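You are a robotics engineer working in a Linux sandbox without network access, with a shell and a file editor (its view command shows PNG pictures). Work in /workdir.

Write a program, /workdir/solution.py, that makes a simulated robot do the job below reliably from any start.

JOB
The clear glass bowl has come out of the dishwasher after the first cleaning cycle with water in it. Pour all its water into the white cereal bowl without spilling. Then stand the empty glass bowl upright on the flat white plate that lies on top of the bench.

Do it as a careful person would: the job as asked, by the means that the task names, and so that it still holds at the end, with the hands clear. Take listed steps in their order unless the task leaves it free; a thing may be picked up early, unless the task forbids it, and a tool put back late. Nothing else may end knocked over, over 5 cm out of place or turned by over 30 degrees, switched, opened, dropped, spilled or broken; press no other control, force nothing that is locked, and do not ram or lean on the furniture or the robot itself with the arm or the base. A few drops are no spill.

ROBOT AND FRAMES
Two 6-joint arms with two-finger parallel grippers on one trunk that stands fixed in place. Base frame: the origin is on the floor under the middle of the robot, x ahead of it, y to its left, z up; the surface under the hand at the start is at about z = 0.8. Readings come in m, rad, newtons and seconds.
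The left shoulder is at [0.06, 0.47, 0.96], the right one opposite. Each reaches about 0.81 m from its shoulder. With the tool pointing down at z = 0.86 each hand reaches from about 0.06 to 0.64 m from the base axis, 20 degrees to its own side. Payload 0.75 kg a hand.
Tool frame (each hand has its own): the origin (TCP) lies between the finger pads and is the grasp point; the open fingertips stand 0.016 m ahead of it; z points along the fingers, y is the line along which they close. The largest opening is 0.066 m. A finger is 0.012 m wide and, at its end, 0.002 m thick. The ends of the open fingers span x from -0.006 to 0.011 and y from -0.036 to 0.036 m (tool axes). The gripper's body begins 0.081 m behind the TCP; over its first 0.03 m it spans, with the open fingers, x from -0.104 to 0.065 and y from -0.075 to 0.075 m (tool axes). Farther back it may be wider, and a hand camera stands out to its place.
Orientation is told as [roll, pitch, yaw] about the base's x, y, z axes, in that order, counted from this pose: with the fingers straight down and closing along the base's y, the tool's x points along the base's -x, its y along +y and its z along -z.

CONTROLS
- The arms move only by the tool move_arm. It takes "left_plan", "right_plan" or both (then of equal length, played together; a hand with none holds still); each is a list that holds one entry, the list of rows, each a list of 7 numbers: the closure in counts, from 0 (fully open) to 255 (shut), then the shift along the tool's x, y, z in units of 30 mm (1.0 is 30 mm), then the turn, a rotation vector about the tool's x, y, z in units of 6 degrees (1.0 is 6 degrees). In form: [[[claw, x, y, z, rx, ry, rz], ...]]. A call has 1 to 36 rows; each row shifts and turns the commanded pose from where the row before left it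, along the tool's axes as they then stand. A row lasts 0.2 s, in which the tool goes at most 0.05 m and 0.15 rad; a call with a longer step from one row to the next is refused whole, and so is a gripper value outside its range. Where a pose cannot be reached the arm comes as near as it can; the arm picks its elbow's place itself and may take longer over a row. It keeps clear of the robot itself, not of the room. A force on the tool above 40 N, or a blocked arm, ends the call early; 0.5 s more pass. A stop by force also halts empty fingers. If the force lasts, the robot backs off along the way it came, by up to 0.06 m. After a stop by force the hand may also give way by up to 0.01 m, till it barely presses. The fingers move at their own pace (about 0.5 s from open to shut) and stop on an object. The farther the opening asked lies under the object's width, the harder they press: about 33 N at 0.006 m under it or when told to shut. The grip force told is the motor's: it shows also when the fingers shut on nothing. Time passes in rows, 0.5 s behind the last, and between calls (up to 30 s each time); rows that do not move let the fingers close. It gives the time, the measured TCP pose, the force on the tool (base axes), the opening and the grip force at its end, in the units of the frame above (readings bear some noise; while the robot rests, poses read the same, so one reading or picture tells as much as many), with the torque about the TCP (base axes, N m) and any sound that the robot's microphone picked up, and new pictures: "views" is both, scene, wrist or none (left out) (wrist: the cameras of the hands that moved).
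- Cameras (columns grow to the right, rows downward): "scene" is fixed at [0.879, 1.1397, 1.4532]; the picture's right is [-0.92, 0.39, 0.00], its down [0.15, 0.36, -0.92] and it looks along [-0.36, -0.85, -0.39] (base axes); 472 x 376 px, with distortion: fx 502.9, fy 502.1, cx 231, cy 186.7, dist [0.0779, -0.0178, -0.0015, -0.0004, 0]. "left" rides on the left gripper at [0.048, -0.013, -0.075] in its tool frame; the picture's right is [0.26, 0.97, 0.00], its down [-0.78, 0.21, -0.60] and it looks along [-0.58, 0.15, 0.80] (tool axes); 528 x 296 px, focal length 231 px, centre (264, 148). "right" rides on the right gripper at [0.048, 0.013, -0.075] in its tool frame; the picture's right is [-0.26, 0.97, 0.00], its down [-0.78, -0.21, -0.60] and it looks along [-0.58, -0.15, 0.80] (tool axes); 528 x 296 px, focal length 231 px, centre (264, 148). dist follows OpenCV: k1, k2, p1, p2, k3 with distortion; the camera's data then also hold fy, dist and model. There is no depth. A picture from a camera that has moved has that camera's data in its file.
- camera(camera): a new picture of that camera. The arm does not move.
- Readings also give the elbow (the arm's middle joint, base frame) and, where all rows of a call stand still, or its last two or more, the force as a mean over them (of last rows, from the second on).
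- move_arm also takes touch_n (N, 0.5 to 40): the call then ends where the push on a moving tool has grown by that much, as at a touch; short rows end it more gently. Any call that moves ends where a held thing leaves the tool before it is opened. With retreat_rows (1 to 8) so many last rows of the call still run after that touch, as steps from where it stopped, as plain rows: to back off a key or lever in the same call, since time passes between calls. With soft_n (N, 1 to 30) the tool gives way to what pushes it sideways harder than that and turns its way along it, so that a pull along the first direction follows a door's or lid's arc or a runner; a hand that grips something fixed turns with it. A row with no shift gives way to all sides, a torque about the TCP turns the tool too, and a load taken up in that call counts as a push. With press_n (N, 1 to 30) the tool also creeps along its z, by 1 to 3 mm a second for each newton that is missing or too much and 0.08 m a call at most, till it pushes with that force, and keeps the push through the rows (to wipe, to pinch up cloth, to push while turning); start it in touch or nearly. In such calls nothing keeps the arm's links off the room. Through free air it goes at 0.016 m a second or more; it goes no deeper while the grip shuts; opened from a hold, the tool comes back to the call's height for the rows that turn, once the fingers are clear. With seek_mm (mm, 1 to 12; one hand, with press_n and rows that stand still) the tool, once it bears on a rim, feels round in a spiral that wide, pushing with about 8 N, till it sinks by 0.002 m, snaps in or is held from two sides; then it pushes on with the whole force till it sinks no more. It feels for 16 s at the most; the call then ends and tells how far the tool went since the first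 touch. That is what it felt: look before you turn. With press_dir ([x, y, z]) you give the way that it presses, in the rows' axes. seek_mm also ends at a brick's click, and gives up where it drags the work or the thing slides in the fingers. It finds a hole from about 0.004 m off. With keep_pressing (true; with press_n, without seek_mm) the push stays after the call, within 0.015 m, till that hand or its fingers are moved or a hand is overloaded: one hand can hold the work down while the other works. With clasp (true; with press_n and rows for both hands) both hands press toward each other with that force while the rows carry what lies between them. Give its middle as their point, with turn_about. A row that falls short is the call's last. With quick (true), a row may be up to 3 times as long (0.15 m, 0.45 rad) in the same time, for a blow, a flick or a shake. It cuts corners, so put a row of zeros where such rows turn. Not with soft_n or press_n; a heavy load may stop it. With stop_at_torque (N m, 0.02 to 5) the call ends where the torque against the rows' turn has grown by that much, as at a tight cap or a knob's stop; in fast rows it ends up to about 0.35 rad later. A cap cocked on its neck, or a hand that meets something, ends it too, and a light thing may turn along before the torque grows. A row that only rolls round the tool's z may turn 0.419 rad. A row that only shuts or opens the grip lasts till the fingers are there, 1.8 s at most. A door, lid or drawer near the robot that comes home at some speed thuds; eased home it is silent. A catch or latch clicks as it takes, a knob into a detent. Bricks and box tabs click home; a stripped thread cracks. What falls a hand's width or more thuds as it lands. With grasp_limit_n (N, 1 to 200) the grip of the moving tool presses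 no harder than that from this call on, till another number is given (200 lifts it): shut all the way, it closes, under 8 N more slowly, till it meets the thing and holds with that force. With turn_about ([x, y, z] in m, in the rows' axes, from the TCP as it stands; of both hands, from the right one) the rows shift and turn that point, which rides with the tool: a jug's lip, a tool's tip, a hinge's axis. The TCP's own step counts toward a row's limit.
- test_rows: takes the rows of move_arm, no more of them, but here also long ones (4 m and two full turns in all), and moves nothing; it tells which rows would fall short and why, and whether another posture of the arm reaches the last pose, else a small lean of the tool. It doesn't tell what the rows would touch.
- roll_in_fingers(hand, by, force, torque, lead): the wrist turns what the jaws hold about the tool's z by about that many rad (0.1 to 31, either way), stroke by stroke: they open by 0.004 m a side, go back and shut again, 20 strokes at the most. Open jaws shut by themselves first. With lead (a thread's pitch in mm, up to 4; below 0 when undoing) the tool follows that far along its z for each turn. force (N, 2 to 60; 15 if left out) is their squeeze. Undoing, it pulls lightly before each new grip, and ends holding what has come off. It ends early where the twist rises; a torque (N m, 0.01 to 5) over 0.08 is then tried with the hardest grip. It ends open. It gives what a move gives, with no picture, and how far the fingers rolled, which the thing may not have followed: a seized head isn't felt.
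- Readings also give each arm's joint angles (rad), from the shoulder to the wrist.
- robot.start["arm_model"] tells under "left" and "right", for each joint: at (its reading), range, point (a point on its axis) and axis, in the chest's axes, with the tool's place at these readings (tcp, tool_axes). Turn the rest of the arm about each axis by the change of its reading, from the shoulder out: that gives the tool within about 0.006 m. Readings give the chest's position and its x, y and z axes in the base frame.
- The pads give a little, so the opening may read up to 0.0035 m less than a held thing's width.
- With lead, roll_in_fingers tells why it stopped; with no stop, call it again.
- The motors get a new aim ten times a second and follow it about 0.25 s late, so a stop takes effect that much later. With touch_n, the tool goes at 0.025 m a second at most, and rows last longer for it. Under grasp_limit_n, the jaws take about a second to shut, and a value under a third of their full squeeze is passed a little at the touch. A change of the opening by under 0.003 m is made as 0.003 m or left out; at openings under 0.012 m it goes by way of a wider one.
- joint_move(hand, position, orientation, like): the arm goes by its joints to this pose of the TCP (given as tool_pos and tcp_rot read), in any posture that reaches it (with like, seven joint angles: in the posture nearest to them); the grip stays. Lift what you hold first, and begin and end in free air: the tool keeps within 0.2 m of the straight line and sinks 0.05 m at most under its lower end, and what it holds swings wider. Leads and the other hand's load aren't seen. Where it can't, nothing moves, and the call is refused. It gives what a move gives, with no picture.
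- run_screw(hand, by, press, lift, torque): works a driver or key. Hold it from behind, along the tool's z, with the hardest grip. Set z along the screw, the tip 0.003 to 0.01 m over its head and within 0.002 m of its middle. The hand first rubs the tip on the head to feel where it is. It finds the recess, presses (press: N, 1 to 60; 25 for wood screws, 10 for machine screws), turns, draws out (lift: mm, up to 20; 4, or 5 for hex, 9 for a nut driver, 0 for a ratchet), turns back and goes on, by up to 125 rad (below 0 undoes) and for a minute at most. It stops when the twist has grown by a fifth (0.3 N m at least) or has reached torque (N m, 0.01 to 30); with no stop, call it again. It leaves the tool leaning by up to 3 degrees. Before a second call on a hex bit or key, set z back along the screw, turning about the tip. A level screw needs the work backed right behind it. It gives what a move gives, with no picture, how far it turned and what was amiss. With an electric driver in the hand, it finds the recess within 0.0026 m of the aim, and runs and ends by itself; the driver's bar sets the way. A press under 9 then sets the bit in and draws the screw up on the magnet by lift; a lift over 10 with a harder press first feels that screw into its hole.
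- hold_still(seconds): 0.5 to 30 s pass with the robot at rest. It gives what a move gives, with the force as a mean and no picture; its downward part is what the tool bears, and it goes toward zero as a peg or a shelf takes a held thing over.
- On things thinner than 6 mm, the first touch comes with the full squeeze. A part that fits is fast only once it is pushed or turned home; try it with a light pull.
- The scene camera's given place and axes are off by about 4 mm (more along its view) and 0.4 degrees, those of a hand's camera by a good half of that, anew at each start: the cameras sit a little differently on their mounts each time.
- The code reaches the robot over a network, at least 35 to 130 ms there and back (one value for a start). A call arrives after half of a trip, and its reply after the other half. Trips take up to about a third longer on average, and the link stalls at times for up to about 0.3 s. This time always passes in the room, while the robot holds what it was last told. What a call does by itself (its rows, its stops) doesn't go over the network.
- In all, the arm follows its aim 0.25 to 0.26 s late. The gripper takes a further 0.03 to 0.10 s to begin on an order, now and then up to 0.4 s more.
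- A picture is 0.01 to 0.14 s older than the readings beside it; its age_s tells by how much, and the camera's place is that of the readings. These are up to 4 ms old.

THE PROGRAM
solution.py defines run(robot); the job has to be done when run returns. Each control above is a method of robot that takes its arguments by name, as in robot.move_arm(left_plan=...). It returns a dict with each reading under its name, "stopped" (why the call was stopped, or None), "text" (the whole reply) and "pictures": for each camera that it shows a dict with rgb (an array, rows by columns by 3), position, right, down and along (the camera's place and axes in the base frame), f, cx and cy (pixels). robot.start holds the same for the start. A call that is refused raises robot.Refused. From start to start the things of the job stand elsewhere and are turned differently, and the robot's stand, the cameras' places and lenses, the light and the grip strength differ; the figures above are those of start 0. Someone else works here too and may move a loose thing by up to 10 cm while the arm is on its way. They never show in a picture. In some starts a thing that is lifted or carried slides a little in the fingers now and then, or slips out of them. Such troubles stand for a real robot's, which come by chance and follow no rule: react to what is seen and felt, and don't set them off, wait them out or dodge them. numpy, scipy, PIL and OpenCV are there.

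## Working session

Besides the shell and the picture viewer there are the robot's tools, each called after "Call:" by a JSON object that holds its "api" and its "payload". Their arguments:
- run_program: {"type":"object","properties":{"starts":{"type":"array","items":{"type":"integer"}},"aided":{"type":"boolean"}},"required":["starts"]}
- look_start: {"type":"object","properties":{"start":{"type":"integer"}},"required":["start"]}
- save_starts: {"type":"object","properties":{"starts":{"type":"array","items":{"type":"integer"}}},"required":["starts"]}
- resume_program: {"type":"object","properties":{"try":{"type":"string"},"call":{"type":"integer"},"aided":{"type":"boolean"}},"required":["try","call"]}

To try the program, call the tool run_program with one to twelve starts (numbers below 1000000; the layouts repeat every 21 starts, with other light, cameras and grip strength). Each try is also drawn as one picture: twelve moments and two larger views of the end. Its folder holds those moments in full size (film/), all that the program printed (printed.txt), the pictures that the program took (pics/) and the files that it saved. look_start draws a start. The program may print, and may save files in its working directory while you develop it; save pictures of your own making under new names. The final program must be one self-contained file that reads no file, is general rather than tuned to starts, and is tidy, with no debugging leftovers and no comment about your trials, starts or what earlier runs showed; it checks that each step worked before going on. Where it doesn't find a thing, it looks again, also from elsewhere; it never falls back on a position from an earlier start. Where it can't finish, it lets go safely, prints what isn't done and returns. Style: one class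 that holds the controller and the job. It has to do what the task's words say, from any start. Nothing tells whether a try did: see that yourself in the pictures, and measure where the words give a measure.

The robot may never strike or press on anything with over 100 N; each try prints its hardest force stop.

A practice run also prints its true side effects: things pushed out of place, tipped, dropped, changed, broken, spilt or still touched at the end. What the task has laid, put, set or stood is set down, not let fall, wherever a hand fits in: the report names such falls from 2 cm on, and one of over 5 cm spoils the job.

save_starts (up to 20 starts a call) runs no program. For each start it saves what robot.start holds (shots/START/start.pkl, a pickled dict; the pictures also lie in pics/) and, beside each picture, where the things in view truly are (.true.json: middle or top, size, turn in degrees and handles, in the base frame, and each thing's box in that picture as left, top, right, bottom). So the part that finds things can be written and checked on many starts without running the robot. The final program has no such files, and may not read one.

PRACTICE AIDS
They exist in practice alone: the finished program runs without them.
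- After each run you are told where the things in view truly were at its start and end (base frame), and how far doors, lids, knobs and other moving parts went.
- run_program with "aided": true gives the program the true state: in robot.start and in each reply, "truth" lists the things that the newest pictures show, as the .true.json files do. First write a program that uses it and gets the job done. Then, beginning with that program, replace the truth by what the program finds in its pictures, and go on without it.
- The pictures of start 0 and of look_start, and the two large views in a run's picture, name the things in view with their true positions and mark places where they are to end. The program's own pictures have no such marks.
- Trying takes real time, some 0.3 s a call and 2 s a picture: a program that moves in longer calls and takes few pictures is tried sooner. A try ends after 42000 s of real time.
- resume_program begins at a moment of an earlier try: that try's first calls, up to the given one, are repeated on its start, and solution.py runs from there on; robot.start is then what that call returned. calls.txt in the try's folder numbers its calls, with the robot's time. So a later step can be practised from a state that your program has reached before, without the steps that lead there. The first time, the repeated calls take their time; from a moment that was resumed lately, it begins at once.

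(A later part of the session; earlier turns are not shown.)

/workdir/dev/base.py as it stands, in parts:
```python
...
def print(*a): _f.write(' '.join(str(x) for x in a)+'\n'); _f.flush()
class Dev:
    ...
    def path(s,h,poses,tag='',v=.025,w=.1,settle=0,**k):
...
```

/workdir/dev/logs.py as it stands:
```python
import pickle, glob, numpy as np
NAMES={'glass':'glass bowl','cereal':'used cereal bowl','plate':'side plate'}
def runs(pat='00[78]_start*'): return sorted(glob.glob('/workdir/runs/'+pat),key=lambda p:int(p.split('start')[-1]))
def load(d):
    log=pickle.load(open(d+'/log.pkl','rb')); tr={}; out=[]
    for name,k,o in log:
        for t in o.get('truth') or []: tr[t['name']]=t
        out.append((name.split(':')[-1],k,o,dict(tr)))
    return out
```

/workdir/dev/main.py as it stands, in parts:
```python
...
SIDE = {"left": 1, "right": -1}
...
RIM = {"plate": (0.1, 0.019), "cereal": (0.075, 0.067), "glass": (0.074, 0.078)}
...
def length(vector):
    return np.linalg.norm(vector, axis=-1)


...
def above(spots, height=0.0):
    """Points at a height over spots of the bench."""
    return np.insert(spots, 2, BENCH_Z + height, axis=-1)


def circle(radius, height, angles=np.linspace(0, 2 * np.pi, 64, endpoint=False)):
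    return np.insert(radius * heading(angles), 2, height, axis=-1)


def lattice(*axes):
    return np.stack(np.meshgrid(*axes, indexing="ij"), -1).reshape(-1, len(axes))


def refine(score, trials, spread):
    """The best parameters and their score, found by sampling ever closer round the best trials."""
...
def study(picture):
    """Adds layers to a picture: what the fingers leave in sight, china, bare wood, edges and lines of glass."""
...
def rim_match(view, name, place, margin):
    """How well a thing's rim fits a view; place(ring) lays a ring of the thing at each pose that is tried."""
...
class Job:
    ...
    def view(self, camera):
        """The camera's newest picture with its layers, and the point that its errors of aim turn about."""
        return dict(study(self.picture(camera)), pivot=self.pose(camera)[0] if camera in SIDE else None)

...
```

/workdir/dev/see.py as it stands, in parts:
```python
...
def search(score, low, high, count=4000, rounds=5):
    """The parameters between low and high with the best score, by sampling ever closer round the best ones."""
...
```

```bash
cd /workdir/dev && cat > depth.py <<'E'
import logs,glob,os,re,pickle,sys,numpy as np,main as M
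from scipy.spatial.transform import Rotation
np.set_printoptions(precision=1,suppress=True,linewidth=170)
def pose(o,h): return np.array(o[h+'_tool_pos']), Rotation.from_euler('xyz',o[h+'_tcp_rot']).as_matrix()@M.TOOL_DOWN
rows=[]
for d in sorted(sum([glob.glob('/workdir/runs/'+p+'_*') for p in sys.argv[1:]],[])):
    if not os.path.exists(d+'/log.pkl'): continue
    L=logs.load(d); txt=open(d+'/out.txt').read().split('\n')
    for n,l in enumerate(txt):
        if l.startswith('    firm') and n+1<len(txt) and txt[n+1].startswith(('< take','> set_down')) and L[int(l.split()[1])][0].startswith('follow<follow<take'):
            w=l.split(); i,h=int(w[1]),w[2]
            m=re.search(r'\[\s*(-?[\d.]+)\s+(-?[\d.]+)\s+(-?[\d.]+)\s+(-?[\d.]+)\s*\]',l)
            sl=[float(x) for x in m.groups()]
            p,A=pose(L[i-1][2],h); p0,_=pose(L[i-2][2],h); p1,A1=pose(L[i][2],h)
            t=[t for t in L[i][2].get('truth') or [] if t['name']=='glass bowl']
            rel=A1.T@(np.array(t[0]['centre'])-p1)*1000 if t else np.full(3,np.nan)
            sh=np.array([0.06,0.47*M.SIDE[h],0.96])
            rows.append((h,sl[0],p[2],np.linalg.norm((p-sh)[:2]),rel[2]))
            print(os.path.basename(d),h,'slide %5.1f sw %5.1f hang %4.1f'%(sl[0],sl[1],sl[2]),'z before/after shut %.1f %.1f'%(p0[2]*1000,p[2]*1000),'move at shut',A.T@(p-p0)*1000,'reach %.2f'%rows[-1][3],'w %.1f %.1f'%(L[i-1][2][h+'_gripper_width']*1000,L[i][2][h+'_gripper_width']*1000),'rel',rel,'F',L[i][2][h+'_grasp_force'])
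for h in M.SIDE:
    a=np.array([r[1:] for r in rows if r[0]==h]); a=a[~np.isnan(a).any(1)]
    print(h,len(a),'mean',a.mean(0)*[1,1000,100,1],'sd',a.std(0)*[1,1000,100,1]); np.set_printoptions(precision=2); print(np.corrcoef(a.T)[0])
E
python3 depth.py 028 029 030 039 041
```

```text
028_start10 left slide  11.5 sw   3.8 hang -0.0 z before/after shut 839.8 837.2 move at shut [0.9 0.  2.7] reach 0.58 w 5.6 5.6 rel [-9.  54.  15.9] F 26.4
028_start10 right slide  14.9 sw  -0.0 hang -0.1 z before/after shut 841.8 840.9 move at shut [-0.7 -0.8  1.4] reach 0.41 w 4.5 4.5 rel [ 13.5 -63.4  19.3] F 25.8
028_start11 left slide  11.4 sw  -0.9 hang  4.6 z before/after shut 841.9 841.8 move at shut [-1.5  1.1  0.9] reach 0.64 w 3.6 3.6 rel [ 3.9 63.  22.6] F 32.7
028_start11 right slide   5.3 sw   1.0 hang  2.2 z before/after shut 839.1 839.1 move at shut [-0.  -1.   0.4] reach 0.50 w 5.3 5.0 rel [  6.7 -63.4  20.5] F 33.1
028_start16 left slide  21.0 sw  -0.8 hang  0.1 z before/after shut 840.5 840.8 move at shut [-2.   2.7  1.1] reach 0.56 w 4.0 4.0 rel [-13.8  62.9  21.1] F 23.8
028_start16 left slide  14.0 sw  -4.4 hang -0.4 z before/after shut 840.3 837.6 move at shut [0.5 1.2 3.3] reach 0.55 w 4.6 4.6 rel [-16.7  62.6  16.6] F 23.6
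028_start16 right slide  -0.1 sw   4.3 hang  3.8 z before/after shut 839.5 841.7 move at shut [-1.4 -3.5 -0.8] reach 0.53 w 3.6 3.6 rel [ 11.8 -58.9  22.3] F 23.8
028_start17 left slide  -0.0 sw   0.4 hang  0.3 z before/after shut 838.5 838.4 move at shut [-1.6  0.2  0.5] reach 0.58 w 4.4 4.4 rel [10.7 60.  17.8] F 32.9
028_start17 right slide   0.5 sw  14.9 hang  0.8 z before/after shut 841.9 840.3 move at shut [-0.1 -0.3  1.9] reach 0.44 w 3.6 3.6 rel [ 10.  -66.5  20.1] F 33.1
028_start17 right slide   6.4 sw   6.9 hang -0.0 z before/after shut 841.8 839.9 move at shut [ 0.1 -0.5  2.2] reach 0.45 w 3.9 3.9 rel [  6.7 -66.8  17.9] F 32.8
028_start18 left slide  12.0 sw  -2.5 hang  1.8 z before/after shut 839.7 840.8 move at shut [-1.   2.8  0.1] reach 0.58 w 3.7 3.7 rel [-0.9 63.7 22.5] F 32.9
028_start18 left slide   9.5 sw  -4.4 hang  0.0 z before/after shut 839.6 836.7 move at shut [0.9 0.9 3.3] reach 0.54 w 4.0 3.7 rel [-4.8 63.6 18.4] F 33.2
028_start18 right slide   0.2 sw   1.8 hang -0.0 z before/after shut 839.0 838.1 move at shut [ 0.4 -0.8  1.2] reach 0.43 w 5.5 5.3 rel [  2.8 -60.3  18.7] F 33.4
028_start19 left slide  10.0 sw  -3.0 hang -0.1 z before/after shut 839.7 839.0 move at shut [-0.2  1.6  1.4] reach 0.56 w 3.6 3.6 rel [ 7.9 72.7 21.7] F 32.5
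028_start19 right slide   5.0 sw   5.2 hang  2.8 z before/after shut 839.2 838.1 move at shut [-0.   0.1  1.2] reach 0.40 w 5.2 5.2 rel [  1.  -61.7  19. ] F 33.0
028_start3 left slide   7.8 sw  -4.9 hang  2.3 z before/after shut 843.0 843.1 move at shut [-1.6  2.2  1.1] reach 0.56 w 4.6 4.6 rel [ 9.3 63.2 23. ] F 21.9
028_start3 left slide   2.7 sw  -5.9 hang  0.2 z before/after shut 839.1 838.5 move at shut [-0.1  2.   1.4] reach 0.47 w 4.3 4.0 rel [ 5.2 61.9 19.4] F 22.2
028_start3 left slide   2.3 sw  -1.6 hang -0.0 z before/after shut 841.2 838.9 move at shut [-0.1 -2.   1.7] reach 0.38 w 5.3 5.3 rel [ 0.6 62.  18.5] F 21.9
028_start3 right slide   7.1 sw  -2.4 hang -0.0 z before/after shut 840.6 837.6 move at shut [-0.5  0.8  3.1] reach 0.54 w 4.3 4.3 rel [  4.1 -66.8  17. ] F 22.2
028_start41 right slide  -4.1 sw  20.8 hang -0.1 z before/after shut 839.8 839.8 move at shut [-1.3 -1.1  0.7] reach 0.40 w 4.2 13.7 rel [ 19.9 -55.6  35.1] F 1.4
028_start41 right slide  10.7 sw  -3.2 hang  0.0 z before/after shut 840.6 840.2 move at shut [-0.6 -0.7  0.8] reach 0.41 w 4.2 4.2 rel [ 14.3 -65.7  19.6] F 33.1
028_start41 left slide  10.0 sw  -0.8 hang  0.0 z before/after shut 839.9 838.1 move at shut [ 0.3 -0.7  1.6] reach 0.62 w 5.6 5.6 rel [-4.  62.4 19.7] F 32.4
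028_start41 right slide   9.0 sw  -1.2 hang -3.1 z before/after shut 839.0 837.6 move at shut [-0.9  0.6  1.5] reach 0.60 w 4.8 4.8 rel [ 10.2 -63.4  16.4] F 33.3
028_start42 left slide   6.4 sw  -0.2 hang  0.0 z before/after shut 840.1 838.0 move at shut [ 0.6 -0.4  2. ] reach 0.52 w 3.9 3.9 rel [10.7 69.9 20.2] F 31.2
028_start42 right slide   4.3 sw  -1.5 hang 12.8 z before/after shut 841.8 841.9 move at shut [-1.1 -1.2  0.6] reach 0.61 w 3.4 3.6 rel [ 10.3 -60.5  22.3] F 30.7
028_start43 left slide   7.2 sw   2.1 hang  1.0 z before/after shut 838.9 839.5 move at shut [-1.5  1.1  0.1] reach 0.60 w 5.9 5.7 rel [25.7 61.5 23.6] F 32.4
028_start43 left slide   5.3 sw  -0.6 hang  0.0 z before/after shut 842.2 844.6 move at shut [-2.5  1.9 -1.4] reach 0.57 w 6.3 5.5 rel [24.3 58.9 27.8] F 33.2
028_start43 left slide   2.7 sw  -0.0 hang  0.0 z before/after shut 842.0 842.5 move at shut [-0.   1.6  0.1] reach 0.57 w 5.5 4.0 rel [25.  57.4 25.9] F 33.3
028_start43 left slide   2.0 sw   2.2 hang  0.0 z before/after shut 839.2 840.6 move at shut [-2.3  2.1 -0.2] reach 0.56 w 5.0 4.0 rel [25.2 58.1 21.8] F 33.5
028_start43 right slide   9.0 sw   3.9 hang  6.6 z before/after shut 841.7 841.5 move at shut [-0.4 -1.8  1. ] reach 0.40 w 4.2 4.2 rel [ 11.4 -62.7  20.3] F 33.2
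028_start51 left slide   6.4 sw  -1.8 hang  2.0 z before/after shut 839.1 838.6 move at shut [-0.8  0.9  1. ] reach 0.57 w 4.6 4.6 rel [ 7.5 65.1 19.5] F 20.2
028_start51 right slide   2.4 sw   0.0 hang  6.0 z before/after shut 839.8 840.2 move at shut [-0.3 -1.3  0.1] reach 0.47 w 3.8 3.8 rel [  8.3 -62.2  21.2] F 20.0
028_start8 left slide   6.7 sw  -2.5 hang  3.2 z before/after shut 840.6 841.3 move at shut [-0.7  3.9  0.9] reach 0.57 w 5.0 4.1 rel [15.  59.5 23. ] F 25.0
028_start8 left slide   6.3 sw  -0.1 hang -0.1 z before/after shut 839.1 838.7 move at shut [-0.8  3.1  1.8] reach 0.46 w 4.8 4.8 rel [11.3 60.4 19.6] F 24.8
028_start8 right slide   1.2 sw  14.7 hang -0.0 z before/after shut 840.5 840.3 move at shut [-2.1 -2.6  1.6] reach 0.52 w 5.0 5.0 rel [  8.6 -61.1  20.1] F 24.8
028_start8 right slide   8.6 sw   9.1 hang -1.5 z before/after shut 841.4 840.3 move at shut [-1.2 -0.7  1.7] reach 0.52 w 4.1 4.1 rel [  5.9 -60.5  19.6] F 24.9
029_start13 left slide  10.0 sw   0.4 hang  0.0 z before/after shut 839.6 838.7 move at shut [-1.   1.   1.6] reach 0.57 w 4.2 4.2 rel [-1.1 57.  17. ] F 33.0
029_start13 right slide -11.1 sw  21.6 hang  4.4 z before/after shut 840.2 839.2 move at shut [ 0.  -0.3  1.2] reach 0.47 w 4.6 8.0 rel [  2.  -58.3  28.9] F 4.3
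029_start13 right slide  -0.3 sw   3.6 hang  4.0 z before/after shut 839.7 839.4 move at shut [ 0.1 -1.2  0.8] reach 0.47 w 3.8 3.8 rel [  0.5 -59.6  21.2] F 32.7
029_start43 left slide   8.5 sw   6.7 hang -2.1 z before/after shut 839.7 840.7 move at shut [-0.9  2.7  0.1] reach 0.61 w 5.3 5.5 rel [19.4 62.7 21.3] F 32.4
029_start43 right slide   8.3 sw   1.3 hang  3.0 z before/after shut 841.9 843.2 move at shut [-0.5 -3.8  0.1] reach 0.47 w 3.6 3.6 rel [ 12.2 -62.8  24.3] F 32.9
029_start46 left slide   6.3 sw  -2.4 hang -0.0 z before/after shut 840.2 838.4 move at shut [-0.2 -2.8  0.9] reach 0.59 w 5.6 5.6 rel [-0.4 57.3 19.2] F 29.3
029_start46 right slide   5.2 sw   5.8 hang  3.1 z before/after shut 841.7 842.6 move at shut [-0.2 -2.9  0.1] reach 0.40 w 3.7 3.7 rel [ -0.9 -59.3  26.5] F 28.5
029_start48 left slide  -1.4 sw  -3.6 hang  2.4 z before/after shut 839.0 837.9 move at shut [-0.7 -0.3  1.2] reach 0.59 w 4.0 4.0 rel [17.6 66.1 19. ] F 32.6
029_start48 right slide   8.4 sw  -1.2 hang -0.0 z before/after shut 840.6 840.1 move at shut [-0.2 -1.3  1.1] reach 0.53 w 4.4 4.4 rel [  6.3 -62.   20.1] F 33.4
029_start49 left slide  10.6 sw  -1.8 hang  0.4 z before/after shut 839.8 841.6 move at shut [-0.6  4.1 -0.3] reach 0.60 w 4.1 3.9 rel [15.3 63.  24.4] F 22.0
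029_start49 left slide   7.6 sw  -4.0 hang  2.2 z before/after shut 840.1 840.1 move at shut [0.2 2.2 0.8] reach 0.54 w 4.1 3.7 rel [14.4 65.  23.6] F 22.3
029_start49 right slide   5.8 sw   1.4 hang  3.7 z before/after shut 839.7 839.0 move at shut [-1.7 -0.9  1.4] reach 0.57 w 5.4 5.3 rel [  4.8 -62.4  20.8] F 22.1
029_start52 left slide  17.3 sw   0.0 hang -5.5 z before/after shut 839.2 838.8 move at shut [-0.2  3.3  1.7] reach 0.59 w 4.6 4.3 rel [-7.4 51.6 17.9] F 33.1
029_start52 right slide   9.2 sw  -0.9 hang  3.0 z before/after shut 839.1 839.8 move at shut [-1.7 -2.9  0.7] reach 0.41 w 3.6 3.6 rel [ 20.3 -62.2  18. ] F 32.8
029_start53 left slide  14.6 sw   0.0 hang -1.6 z before/after shut 841.4 841.8 move at shut [-1.1  1.3  0.3] reach 0.63 w 4.3 4.3 rel [ 1.1 63.4 22.9] F 23.3
029_start53 left slide  10.7 sw   1.8 hang  0.0 z before/after shut 839.0 837.1 move at shut [0.5 1.1 2.3] reach 0.61 w 5.0 5.0 rel [-1.9 61.2 16.9] F 24.3
029_start53 right slide   1.4 sw   2.5 hang -0.0 z before/after shut 839.6 839.5 move at shut [-0.3 -0.3  0.3] reach 0.50 w 5.4 5.4 rel [  6.2 -62.4  20.6] F 24.0
029_start54 left slide   3.1 sw  -2.7 hang  0.1 z before/after shut 839.3 837.8 move at shut [-0.2 -0.   1.7] reach 0.58 w 5.7 5.7 rel [ 3.7 59.4 17.8] F 32.9
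029_start54 right slide   7.3 sw  -3.8 hang -0.0 z before/after shut 841.8 840.9 move at shut [ 0.3 -0.1  1. ] reach 0.40 w 4.2 4.2 rel [ 11.4 -63.9  20.2] F 33.3
029_start58 left slide  24.2 sw   0.7 hang -4.1 z before/after shut 842.1 840.6 move at shut [-0.6  1.1  2.2] reach 0.55 w 4.6 4.6 rel [-18.8  64.6  19.9] F 33.0
029_start58 left slide  24.1 sw   0.8 hang -3.5 z before/after shut 842.8 840.3 move at shut [0.3 0.1 2.7] reach 0.55 w 4.6 4.6 rel [-18.8  64.5  19.1] F 33.1
029_start58 left slide  19.4 sw  -0.0 hang  0.0 z before/after shut 841.7 840.2 move at shut [-1.1  1.2  2.3] reach 0.55 w 4.6 4.6 rel [-16.1  64.2  19. ] F 32.8
029_start58 left slide  21.1 sw  -0.8 hang -0.0 z before/after shut 842.3 841.0 move at shut [-0.2  1.5  2. ] reach 0.55 w 4.2 4.2 rel [-15.7  63.8  20.3] F 33.3
029_start58 left slide  19.1 sw  -0.3 hang -0.0 z before/after shut 840.6 839.4 move at shut [0.2 0.2 1.3] reach 0.55 w 4.2 4.2 rel [-14.   63.1  19.2] F 33.5
029_start58 left slide  19.0 sw   0.0 hang -0.0 z before/after shut 839.2 837.6 move at shut [0.7 1.5 2.2] reach 0.54 w 5.7 5.7 rel [-15.5  64.1  16.1] F 32.9
029_start58 left slide  19.3 sw   3.5 hang -4.7 z before/after shut 839.1 835.8 move at shut [ 1.7 -0.5  3. ] reach 0.54 w 4.9 4.9 rel [-17.   62.4  14.1] F 33.1
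029_start58 left slide  18.9 sw  -3.6 hang  2.6 z before/after shut 837.1 837.1 move at shut [-0.2  1.6  0.6] reach 0.53 w 5.3 5.3 rel [-10.8  63.1  15.3] F 32.8
029_start58 right slide   6.1 sw  -2.5 hang -0.0 z before/after shut 839.2 839.8 move at shut [-0.3 -1.7  0.1] reach 0.52 w 4.9 4.9 rel [  7.6 -59.2  19. ] F 32.4
029_start60 left slide   8.1 sw  -1.9 hang -0.0 z before/after shut 839.7 841.3 move at shut [-1.3  3.9  0. ] reach 0.57 w 4.4 4.4 rel [-3.8 64.5 23. ] F 22.8
029_start60 right slide  -0.7 sw   0.8 hang  1.7 z before/after shut 838.9 838.9 move at shut [-0.1 -1.4  0.5] reach 0.44 w 4.0 4.0 rel [  7.2 -59.6  19.4] F 22.7
029_start62 right slide  18.6 sw  -8.1 hang -0.0 z before/after shut 841.1 838.2 move at shut [-0.6  2.6  2.3] reach 0.40 w 5.1 5.1 rel [  7.1 -69.1  16.1] F 32.8
029_start62 left slide   9.6 sw  -2.5 hang  0.3 z before/after shut 840.0 838.3 move at shut [ 0.4 -0.7  1.5] reach 0.60 w 3.9 3.9 rel [-4.9 63.2 19.7] F 32.9
029_start62 right slide  11.0 sw  -0.0 hang  1.9 z before/after shut 838.8 839.4 move at shut [-1.7 -2.3  0.5] reach 0.36 w 5.1 5.1 rel [ 14.7 -66.2  20. ] F 32.8
029_start64 left slide   9.4 sw   1.9 hang  0.0 z before/after shut 842.5 845.1 move at shut [-3.4  2.2 -1.3] reach 0.60 w 4.9 4.6 rel [24.7 61.3 25.5] F 21.8
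029_start64 right slide   9.2 sw   0.1 hang  5.8 z before/after shut 838.6 839.5 move at shut [-0.9 -3.4  0.5] reach 0.45 w 3.8 3.8 rel [ 10.3 -62.9  20.1] F 22.3
030_start2 left slide  -5.0 sw  -1.3 hang  0.0 z before/after shut 826.9 827.0 move at shut [-1.   3.1  1.3] reach 0.51 w 8.0 7.7 rel [12.5 60.5  8.3] F 31.3
030_start2 right slide  -8.4 sw  -2.3 hang 14.5 z before/after shut 828.2 831.0 move at shut [-2.8 -3.  -1.4] reach 0.57 w 7.3 6.6 rel [ 15.  -57.9  11.9] F 31.1
030_start2 right slide  -8.4 sw  -4.8 hang  7.9 z before/after shut 827.1 828.4 move at shut [ 0.1 -2.4 -0.5] reach 0.55 w 8.8 8.4 rel [  9.7 -60.4  10.7] F 31.0
030_start3 left slide  -8.2 sw   3.4 hang 15.7 z before/after shut 831.6 833.4 move at shut [-2.3  4.1  0.1] reach 0.56 w 5.9 5.9 rel [ 6.8 60.7 13.3] F 21.9
030_start3 left slide  -9.6 sw   2.9 hang 13.6 z before/after shut 828.3 830.2 move at shut [-1.9  5.   0.2] reach 0.56 w 6.6 6.3 rel [10.8 59.3 11.2] F 22.2
030_start3 right slide  29.6 sw  18.7 hang 13.8 z before/after shut 827.9 828.4 move at shut [-1.8 -0.9  0.2] reach 0.59 w 5.9 5.9 rel [  5.6 -62.9  10. ] F 22.0
030_start3 right slide  -1.0 sw   0.4 hang  0.0 z before/after shut 829.0 827.2 move at shut [0.1 0.2 1.9] reach 0.57 w 5.6 5.6 rel [  2.6 -65.7   6.3] F 21.6
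030_start52 left slide   9.1 sw  -9.1 hang  0.0 z before/after shut 829.2 831.6 move at shut [-2.1  3.6 -0.8] reach 0.57 w 4.1 4.1 rel [-8.3 59.1 13.3] F 33.0
030_start52 right slide   8.3 sw  -1.3 hang -0.0 z before/after shut 831.2 833.9 move at shut [-2.  -4.7 -0.7] reach 0.46 w 4.3 4.3 rel [ 15.5 -62.8  11.5] F 33.1
030_start58 left slide   6.4 sw  -3.3 hang -0.0 z before/after shut 828.2 828.8 move at shut [-1.6  2.3  0.6] reach 0.56 w 4.2 4.2 rel [-18.9  59.5   7.4] F 33.1
030_start58 right slide   4.3 sw   3.1 hang  7.5 z before/after shut 828.4 830.2 move at shut [-0.8 -2.7 -0.8] reach 0.52 w 7.6 3.8 rel [ 10.1 -60.2  17.3] F 32.8
030_start64 left slide  -0.0 sw   0.1 hang  0.7 z before/after shut 829.6 831.0 move at shut [-2.   2.4 -0.2] reach 0.60 w 4.9 4.6 rel [28.8 60.6 11.1] F 21.9
030_start64 right slide   7.0 sw   2.5 hang -0.0 z before/after shut 831.4 832.9 move at shut [-0.6 -3.6 -0.1] reach 0.49 w 5.3 4.9 rel [  7.1 -62.   12.9] F 22.1
030_start8 left slide  -3.5 sw  -8.5 hang  0.0 z before/after shut 829.6 832.3 move at shut [-3.7  4.5 -0.4] reach 0.57 w 7.9 6.2 rel [14.4 58.2 15.2] F 25.1
030_start8 left slide  -8.1 sw  -1.7 hang  2.4 z before/after shut 828.5 830.6 move at shut [-2.4  4.1 -0.2] reach 0.46 w 8.4 7.9 rel [10.5 58.8 12.4] F 24.8
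030_start8 right slide  -6.8 sw  10.8 hang -0.0 z before/after shut 829.6 830.5 move at shut [-2.9 -1.6  0.2] reach 0.55 w 7.9 7.7 rel [ 10.6 -57.6  10.5] F 24.8
030_start8 right slide   0.2 sw   2.8 hang  1.9 z before/after shut 831.8 831.3 move at shut [-2.1 -1.   1.4] reach 0.54 w 6.7 6.7 rel [  6.7 -58.8  10.9] F 24.8
039_start1065 left slide  -6.8 sw  -5.3 hang  0.0 z before/after shut 837.3 835.6 move at shut [-0.2  1.1  2.3] reach 0.52 w 6.0 5.7 rel [12.3 50.3 13.1] F 27.6
039_start1065 right slide   8.7 sw   0.4 hang -0.0 z before/after shut 836.4 836.2 move at shut [-0.9 -1.5  1. ] reach 0.48 w 5.5 5.5 rel [  7.6 -64.1  15.3] F 27.0
039_start2111 left slide  16.2 sw   3.4 hang -0.5 z before/after shut 839.4 839.3 move at shut [-1.7  1.1  0.9] reach 0.63 w 4.4 4.4 rel [-1.2 63.7 19.9] F 33.1
039_start2111 left slide  -1.4 sw   0.0 hang  0.0 z before/after shut 832.4 832.1 move at shut [-0.8  1.   0.9] reach 0.52 w 5.9 5.6 rel [ 9.4 54.3 10.9] F 33.5
039_start2111 right slide   0.9 sw   1.3 hang  0.4 z before/after shut 837.1 836.4 move at shut [-0.1  0.3  0.7] reach 0.49 w 5.2 5.2 rel [  4.9 -62.6  17.1] F 32.9
039_start2112 left slide   3.7 sw   0.0 hang  0.0 z before/after shut 836.3 835.4 move at shut [-1.1 -0.3  1.1] reach 0.57 w 5.3 5.3 rel [ 1.9 59.3 15.5] F 22.0
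039_start2112 right slide   3.8 sw   2.6 hang  0.0 z before/after shut 834.4 833.5 move at shut [-0.5  0.1  1. ] reach 0.47 w 5.6 5.8 rel [ 12.6 -62.9  15.6] F 22.2
039_start2113 left slide   6.2 sw   0.0 hang  0.0 z before/after shut 836.5 834.7 move at shut [0.2 0.3 2. ] reach 0.57 w 4.8 4.8 rel [-2.3 56.3 12.6] F 33.3
039_start2113 right slide   5.9 sw   1.7 hang  7.2 z before/after shut 839.3 839.6 move at shut [-0.8 -2.1  0.7] reach 0.47 w 3.9 3.6 rel [  0.8 -59.8  29.8] F 33.0
039_start2114 left slide   6.4 sw  -0.8 hang  2.8 z before/after shut 837.5 835.9 move at shut [0.5 1.2 2.1] reach 0.56 w 5.0 5.0 rel [-0.9 55.3 14.4] F 32.1
039_start2114 right slide   5.5 sw   0.0 hang  2.2 z before/after shut 836.5 837.6 move at shut [-2.  -1.8 -0.1] reach 0.59 w 4.1 3.8 rel [ 19.2 -60.1  16.2] F 31.8
039_start2115 left slide  -4.6 sw  -0.6 hang  0.0 z before/after shut 837.0 834.7 move at shut [0.1 2.2 3.3] reach 0.52 w 6.3 6.3 rel [13.2 49.4 13.1] F 27.7
039_start2115 right slide  13.1 sw  -0.0 hang -2.3 z before/after shut 837.2 835.6 move at shut [ 0.  -0.6  2. ] reach 0.49 w 5.3 5.3 rel [  5.6 -63.6  15.7] F 27.7
039_start2116 left slide  12.8 sw  -6.0 hang -0.0 z before/after shut 836.1 837.6 move at shut [-1.7  3.3 -0. ] reach 0.56 w 3.8 3.8 rel [-12.1  61.7  17.5] F 33.5
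039_start2116 right slide  -1.3 sw  -0.0 hang  0.0 z before/after shut 836.3 837.0 move at shut [-0.1 -1.5 -0.2] reach 0.51 w 5.3 5.3 rel [  5.5 -59.5  17. ] F 32.7
039_start2117 left slide   4.2 sw   0.0 hang -0.0 z before/after shut 835.9 836.4 move at shut [-0.4  1.4  0.1] reach 0.58 w 4.6 4.6 rel [12.2 59.3 16.1] F 32.9
039_start2117 right slide   6.1 sw   4.0 hang  2.1 z before/after shut 837.4 838.5 move at shut [-1.2 -2.2 -0.1] reach 0.49 w 3.4 3.4 rel [  7.7 -66.4  19.1] F 32.7
039_start2118 left slide   8.9 sw  -4.2 hang  0.1 z before/after shut 833.4 836.3 move at shut [-2.9  5.4 -0.4] reach 0.58 w 3.6 3.8 rel [-1.3 63.2 17.9] F 28.0
039_start2118 right slide  -1.4 sw   3.6 hang  4.5 z before/after shut 839.8 839.3 move at shut [-0.5 -1.1  1.1] reach 0.43 w 4.0 3.8 rel [  4.  -59.5  20.2] F 27.9
039_start2119 left slide  10.5 sw  -1.1 hang  2.7 z before/after shut 837.2 836.6 move at shut [0.2 4.4 2.3] reach 0.56 w 4.1 3.8 rel [ 8.  71.7 20.9] F 21.9
039_start2119 right slide   5.2 sw   3.8 hang -0.0 z before/after shut 839.2 838.8 move at shut [ 0.3 -1.8  1. ] reach 0.42 w 4.3 4.3 rel [ -0.7 -60.6  18.3] F 22.0
039_start2120 right slide   7.6 sw  -0.0 hang  6.5 z before/after shut 838.6 836.4 move at shut [0.2 0.9 2. ] reach 0.40 w 5.5 6.2 rel [ 15.6 -66.6  19.4] F 19.7
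039_start2120 left slide   3.8 sw  -0.7 hang -0.0 z before/after shut 837.2 834.9 move at shut [ 0.9 -1.   1.9] reach 0.62 w 5.0 5.0 rel [-6.7 62.9 16.3] F 19.6
039_start2120 right slide   7.9 sw  -0.8 hang  0.0 z before/after shut 832.6 831.5 move at shut [-1.2 -0.7  1.7] reach 0.37 w 5.5 5.8 rel [ 11.6 -68.   13.7] F 19.9
039_start58 left slide  16.2 sw  -0.6 hang -0.0 z before/after shut 836.0 837.6 move at shut [-1.1  4.9  0.3] reach 0.56 w 3.8 3.8 rel [-13.4  61.9  17.8] F 33.0
039_start58 left slide  10.8 sw  -0.0 hang  0.0 z before/after shut 832.8 832.0 move at shut [-0.7  2.5  2. ] reach 0.51 w 4.2 4.2 rel [-13.   59.5  11.1] F 33.1
039_start58 right slide  -0.6 sw   2.8 hang  4.6 z before/after shut 836.3 838.0 move at shut [-1.9 -2.7 -0.4] reach 0.51 w 5.3 5.3 rel [ 12.5 -58.8  17.3] F 32.8
041_start3150 left slide   5.1 sw  -0.8 hang  0.1 z before/after shut 835.8 835.2 move at shut [-0.3  1.4  1.2] reach 0.53 w 3.9 3.9 rel [14.1 68.9 17.7] F 23.5
041_start3150 right slide  -9.6 sw   3.0 hang  0.0 z before/after shut 832.2 832.5 move at shut [-1.  -1.8  0.6] reach 0.56 w 7.8 7.6 rel [  6.6 -59.1  14.7] F 22.9
041_start3151 left slide   0.8 sw  -0.7 hang  0.0 z before/after shut 836.1 839.1 move at shut [-3.6  3.  -1.4] reach 0.60 w 5.9 4.2 rel [23.  60.7 21.3] F 24.4
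041_start3151 right slide   2.0 sw   0.0 hang  0.0 z before/after shut 836.7 836.6 move at shut [-0.2 -1.4  0.7] reach 0.47 w 5.9 5.6 rel [  8.2 -63.3  16.9] F 24.1
left 65 mean [  7.8 837.6  56.2  18.1] sd [7.8 3.7 4.3 4.3]
[1.   0.49 0.21 0.34]
right 54 mean [  4.4  837.38  48.17  18.39] sd [6.91 3.88 6.35 4.93]
[ 1.    0.14 -0.19 -0.09]
```

```bash
cd /workdir/dev && cat > zfit.py <<'E'
import logs,glob,os,re,pickle,sys,numpy as np,main as M
from main import *
from multiprocessing import Pool
np.set_printoptions(precision=1,suppress=True,linewidth=170)
def pose(o,h): return np.array(o[h+'_tool_pos']), Rotation.from_euler('xyz',o[h+'_tcp_rot']).as_matrix()@M.TOOL_DOWN
def fit5(view,spot,span=0.016):
    pivot=view['pivot']
    def placing(trials):
        tilt = Rotation.from_rotvec(np.insert(trials[:, 3:], 2, 0, axis=1)).as_matrix()
        feet = above(spot) + trials[:, None, :3] - pivot
        return lambda ring: pivot + (feet + ring) @ tilt
    def score(trials):
        return rim_match(view,'glass',placing(trials),0.004)-3*length(trials[:,3:])**2-PZ*trials[:,2]**2
    steps = np.arange(-span, span + 0.001, 0.004)
    best,m=refine(score,lattice(steps,steps,np.arange(-0.024,0.0161,0.004),[0],[0]),[0.004,0.004,0.004,0.04,0.04])
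    return best,m,placing(best[None])
PZ=100
def work(d):
    out=[]
    L=logs.load(d); txt=open(d+'/out.txt').read().split('\n')
    for n,l in enumerate(txt):
        if l.startswith('    firm') and n+1<len(txt) and txt[n+1].startswith(('< take','> set_down')) and L[int(l.split()[1])][0].startswith('follow<follow<take'):
            w=l.split(); i,h=int(w[1]),w[2]
            m=re.search(r'\[\s*(-?[\d.]+)\s+(-?[\d.]+)\s+(-?[\d.]+)\s+(-?[\d.]+)\s*\]',l); sl=[float(x) for x in m.groups()]
            if abs(sl[1])>12 or sl[2]>12: continue
            fl=[x for x in txt[:n] if x.startswith('    fit') and ' glass 0.016' in x][-1]
            j=int(fl.split()[1]); spot=np.array([float(x) for x in re.search(r'\[(.*?)\]',fl).group(1).split()])
            o=L[j][2]; view=dict(study(o['pictures'][h]),pivot=pose(o,h)[0])
            best,mm,place=fit5(view,spot)
            p,A=pose(L[i-1][2],h)
            rim=place(circle(*RIM['glass'],np.linspace(0,2*np.pi,360)))[0]
            loc=(rim-p)@A; k=np.argmin(np.where(abs(loc[:,1])<0.04,abs(loc[:,0]),9))
            out.append((os.path.basename(d),h,sl[0],best[2]*1000,mm,(p[2]-0.8)*1000,loc[k,2]*1000,loc[k,1]*1000,*np.degrees(best[3:])))
    return out
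if __name__=='__main__':
    ds=[d for d in sorted(sum([glob.glob('/workdir/runs/'+p+'_*') for p in sys.argv[1:]],[])) if os.path.exists(d+'/log.pkl')]
    R=sum(Pool(4).map(work,ds),[])
    for r in R: print(r[0],r[1],np.array(r[2:]))
    for h in SIDE:
        a=np.array([r[2:] for r in R if r[1]==h]); y=a[:,0]
        for name,X in (('z',a[:,[3]]),('z,dz',a[:,[3,1]]),('loc',a[:,[4]]),('loc,y',a[:,[4,5]])):
            X=np.c_[X,np.ones(len(X))]; c=np.linalg.lstsq(X,y,rcond=None)[0]; print(h,name,np.round(c,2).tolist(),'sd',y.std().round(1),'->',(y-X@c).std().round(1))
E
nproc; time python3 zfit.py 028 029 030 039 041 | tail -70
```

```text
2
029_start54 left [  3.1 -17.    0.3  37.8 -24.6  -2.9  -1.5  -2.5]
029_start54 right [  7.3  -7.    0.4  40.9 -31.6  -3.3  -0.7   2. ]
029_start58 left [ 24.2  -7.7   0.3  40.6 -31.7   3.4  -3.1  -0.1]
029_start58 left [ 24.1 -20.6   0.3  40.3 -15.9   6.2  -1.5  -1.4]
029_start58 left [ 19.4 -19.1   0.3  40.2 -19.2   1.2  -1.5  -1.9]
029_start58 left [ 21.1   0.6   0.3  41.  -40.5   0.8  -3.8  -1.5]
029_start58 left [ 19.1 -20.1   0.3  39.4 -16.5   6.6   2.3  -1.4]
029_start58 left [ 19.   -0.3   0.3  37.6 -43.2   1.5  -3.8  -1.1]
029_start58 left [ 19.3 -16.    0.3  35.8 -26.7   1.8   1.4  -2.2]
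029_start58 left [ 18.9 -17.5   0.3  37.1 -22.9   2.8  -1.4  -3.5]
029_start58 right [  6.1   2.8   0.4  39.8 -44.1  -2.2  -1.2  -0.2]
029_start60 left [  8.1   5.4   0.3  41.3 -46.6   1.   -4.1   3.6]
029_start60 right [ -0.7  -5.2   0.4  38.9 -36.9  -2.   -2.    2.7]
029_start62 right [ 18.6 -14.9   0.4  38.2 -25.7  -3.    1.2   1.8]
029_start62 left [  9.6  -8.8   0.3  38.3 -31.4   2.5  -1.4  -1.6]
029_start62 right [ 11.  -12.6   0.5  39.4 -26.7  -0.4   2.5   3.5]
029_start64 left [  9.4  -9.1   0.4  45.1 -23.6   3.6  -1.8  -0.1]
029_start64 right [  9.2  -7.7   0.4  39.5 -34.1   0.5  -0.8   0.2]
030_start2 left [ -5.   -9.3   0.3  27.  -44.8  -0.1  -1.   -3.2]
030_start2 right [ -8.4  -7.3   0.6  28.4 -45.   -3.4  -0.8   1.8]
030_start3 right [ -1.  -17.7   0.5  27.2 -35.1  -4.   -1.1   1.4]
030_start52 left [  9.1 -10.7   0.4  31.6 -38.7  -3.1  -3.7   1.2]
030_start52 right [  8.3 -18.6   0.3  33.9 -23.9  -5.1   4.1  -0.3]
030_start58 left [  6.4  -3.2   0.3  28.8 -49.8   0.7  -1.2  -0.9]
030_start58 right [  4.3  -4.3   0.4  30.2 -47.6   0.8  -0.3  -2.1]
030_start64 left [ -0.   -7.2   0.4  31.  -41.    1.4  -5.    3.3]
030_start64 right [  7.   -1.2   0.4  32.9 -47.2  -0.6   1.4   0.2]
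030_start8 left [ -3.5   5.9   0.3  32.3 -56.   -0.2   0.4  -1.9]
030_start8 left [ -8.1  -2.5   0.5  30.6 -49.7   0.5  -1.9   1.5]
030_start8 right [ -6.8 -10.6   0.4  30.5 -40.6  -1.   -2.    0.6]
030_start8 right [  0.2 -10.    0.5  31.3 -39.5  -1.7  -0.1   2. ]
039_start1065 left [ -6.8  -2.3   0.4  35.6 -42.1   5.2  -2.9  -0.8]
039_start1065 right [  8.7 -12.2   0.4  36.2 -32.2  -1.7  -0.6   1. ]
039_start2111 left [ 16.2 -11.4   0.4  39.3 -28.3   1.9  -3.3   0.8]
039_start2111 left [ -1.4   0.6   0.4  32.1 -50.7  -0.5  -0.4  -1.3]
039_start2111 right [  0.9  -6.8   0.4  36.4 -38.3   1.7   0.5   0.8]
039_start2112 left [  3.7 -20.    0.4  35.4 -23.1  -0.3  -1.7  -3. ]
039_start2112 right [  3.8 -11.6   0.4  33.5 -35.9  -0.9  -1.1   0.7]
039_start2113 left [  6.2  -5.8   0.3  34.7 -40.1  -1.1   0.7  -2.2]
039_start2113 right [  5.9  -1.8   0.5  39.6 -39.4  -4.1  -3.5  -0. ]
039_start2114 left [  6.4  -5.6   0.3  35.9 -38.5   0.1  -1.2  -3.8]
039_start2114 right [  5.5 -14.    0.4  37.6 -28.6  -1.8  -1.2   3. ]
039_start2115 left [ -4.6  -0.1   0.4  34.7 -46.3   1.9  -3.3  -1.2]
039_start2115 right [ 13.1 -11.7   0.4  35.6 -32.8  -1.7   0.7   1.3]
039_start2116 left [ 12.8 -17.6   0.3  37.6 -23.5  -0.2   1.1  -2.3]
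039_start2116 right [ -1.3  -2.6   0.4  37.  -41.6  -3.3  -2.8   2.4]
039_start2117 left [  4.2  -8.2   0.4  36.4 -35.3   2.5  -0.9   0.1]
039_start2117 right [  6.1  -5.5   0.5  38.5 -36.3   0.6   2.2   0.9]
039_start2118 left [  8.9   3.6   0.3  36.3 -49.3   0.7  -2.3   1. ]
039_start2118 right [ -1.4  -5.7   0.4  39.3 -35.7  -4.   -3.2   0.5]
039_start2119 left [ 10.5 -10.3   0.3  36.6 -33.8   1.4   0.    0.5]
039_start2119 right [  5.2  -2.4   0.5  38.8 -40.8   2.3   1.2   2.4]
039_start2120 right [  7.6 -10.    0.4  36.4 -32.   -1.9   3.8  -0. ]
039_start2120 left [  3.8  -6.2   0.4  34.9 -39.    1.   -1.2  -0.5]
039_start2120 right [  7.9 -10.7   0.4  31.5 -37.   -2.7   1.9   1. ]
039_start58 left [ 16.2 -20.8   0.3  37.6 -21.    1.5   1.2   0.5]
039_start58 left [ 10.8 -18.1   0.4  32.  -30.4  -1.    1.   -1.3]
039_start58 right [ -0.6  -2.7   0.4  38.  -40.9  -2.5  -2.4   1. ]
041_start3150 left [  5.1  -9.2   0.4  35.2 -37.6  -1.3  -3.6  -0.3]
041_start3150 right [ -9.6   2.6   0.5  32.5 -51.9  -2.6  -2.1   2.4]
041_start3151 left [  0.8 -11.3   0.4  39.1 -28.1   1.1  -4.9  -0.3]
041_start3151 right [  2.   -8.5   0.4  36.6 -36.   -0.5  -1.1   1.9]
left z [0.88, -25.04] sd 7.4 -> 6.7
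left z,dz [0.88, -0.49, -28.51] sd 7.4 -> 5.7
left loc [0.48, 24.98] sd 7.4 -> 5.8
left loc,y [0.47, 0.2, 24.19] sd 7.4 -> 5.8
right z [0.65, -19.56] sd 5.5 -> 5.0
right z,dz [0.84, -0.57, -30.66] sd 5.5 -> 4.1
right loc [0.59, 25.76] sd 5.5 -> 4.1
right loc,y [0.6, 0.65, 27.34] sd 5.5 -> 3.9
real	0m4.306s
user	0m7.067s
sys	0m0.802s
```

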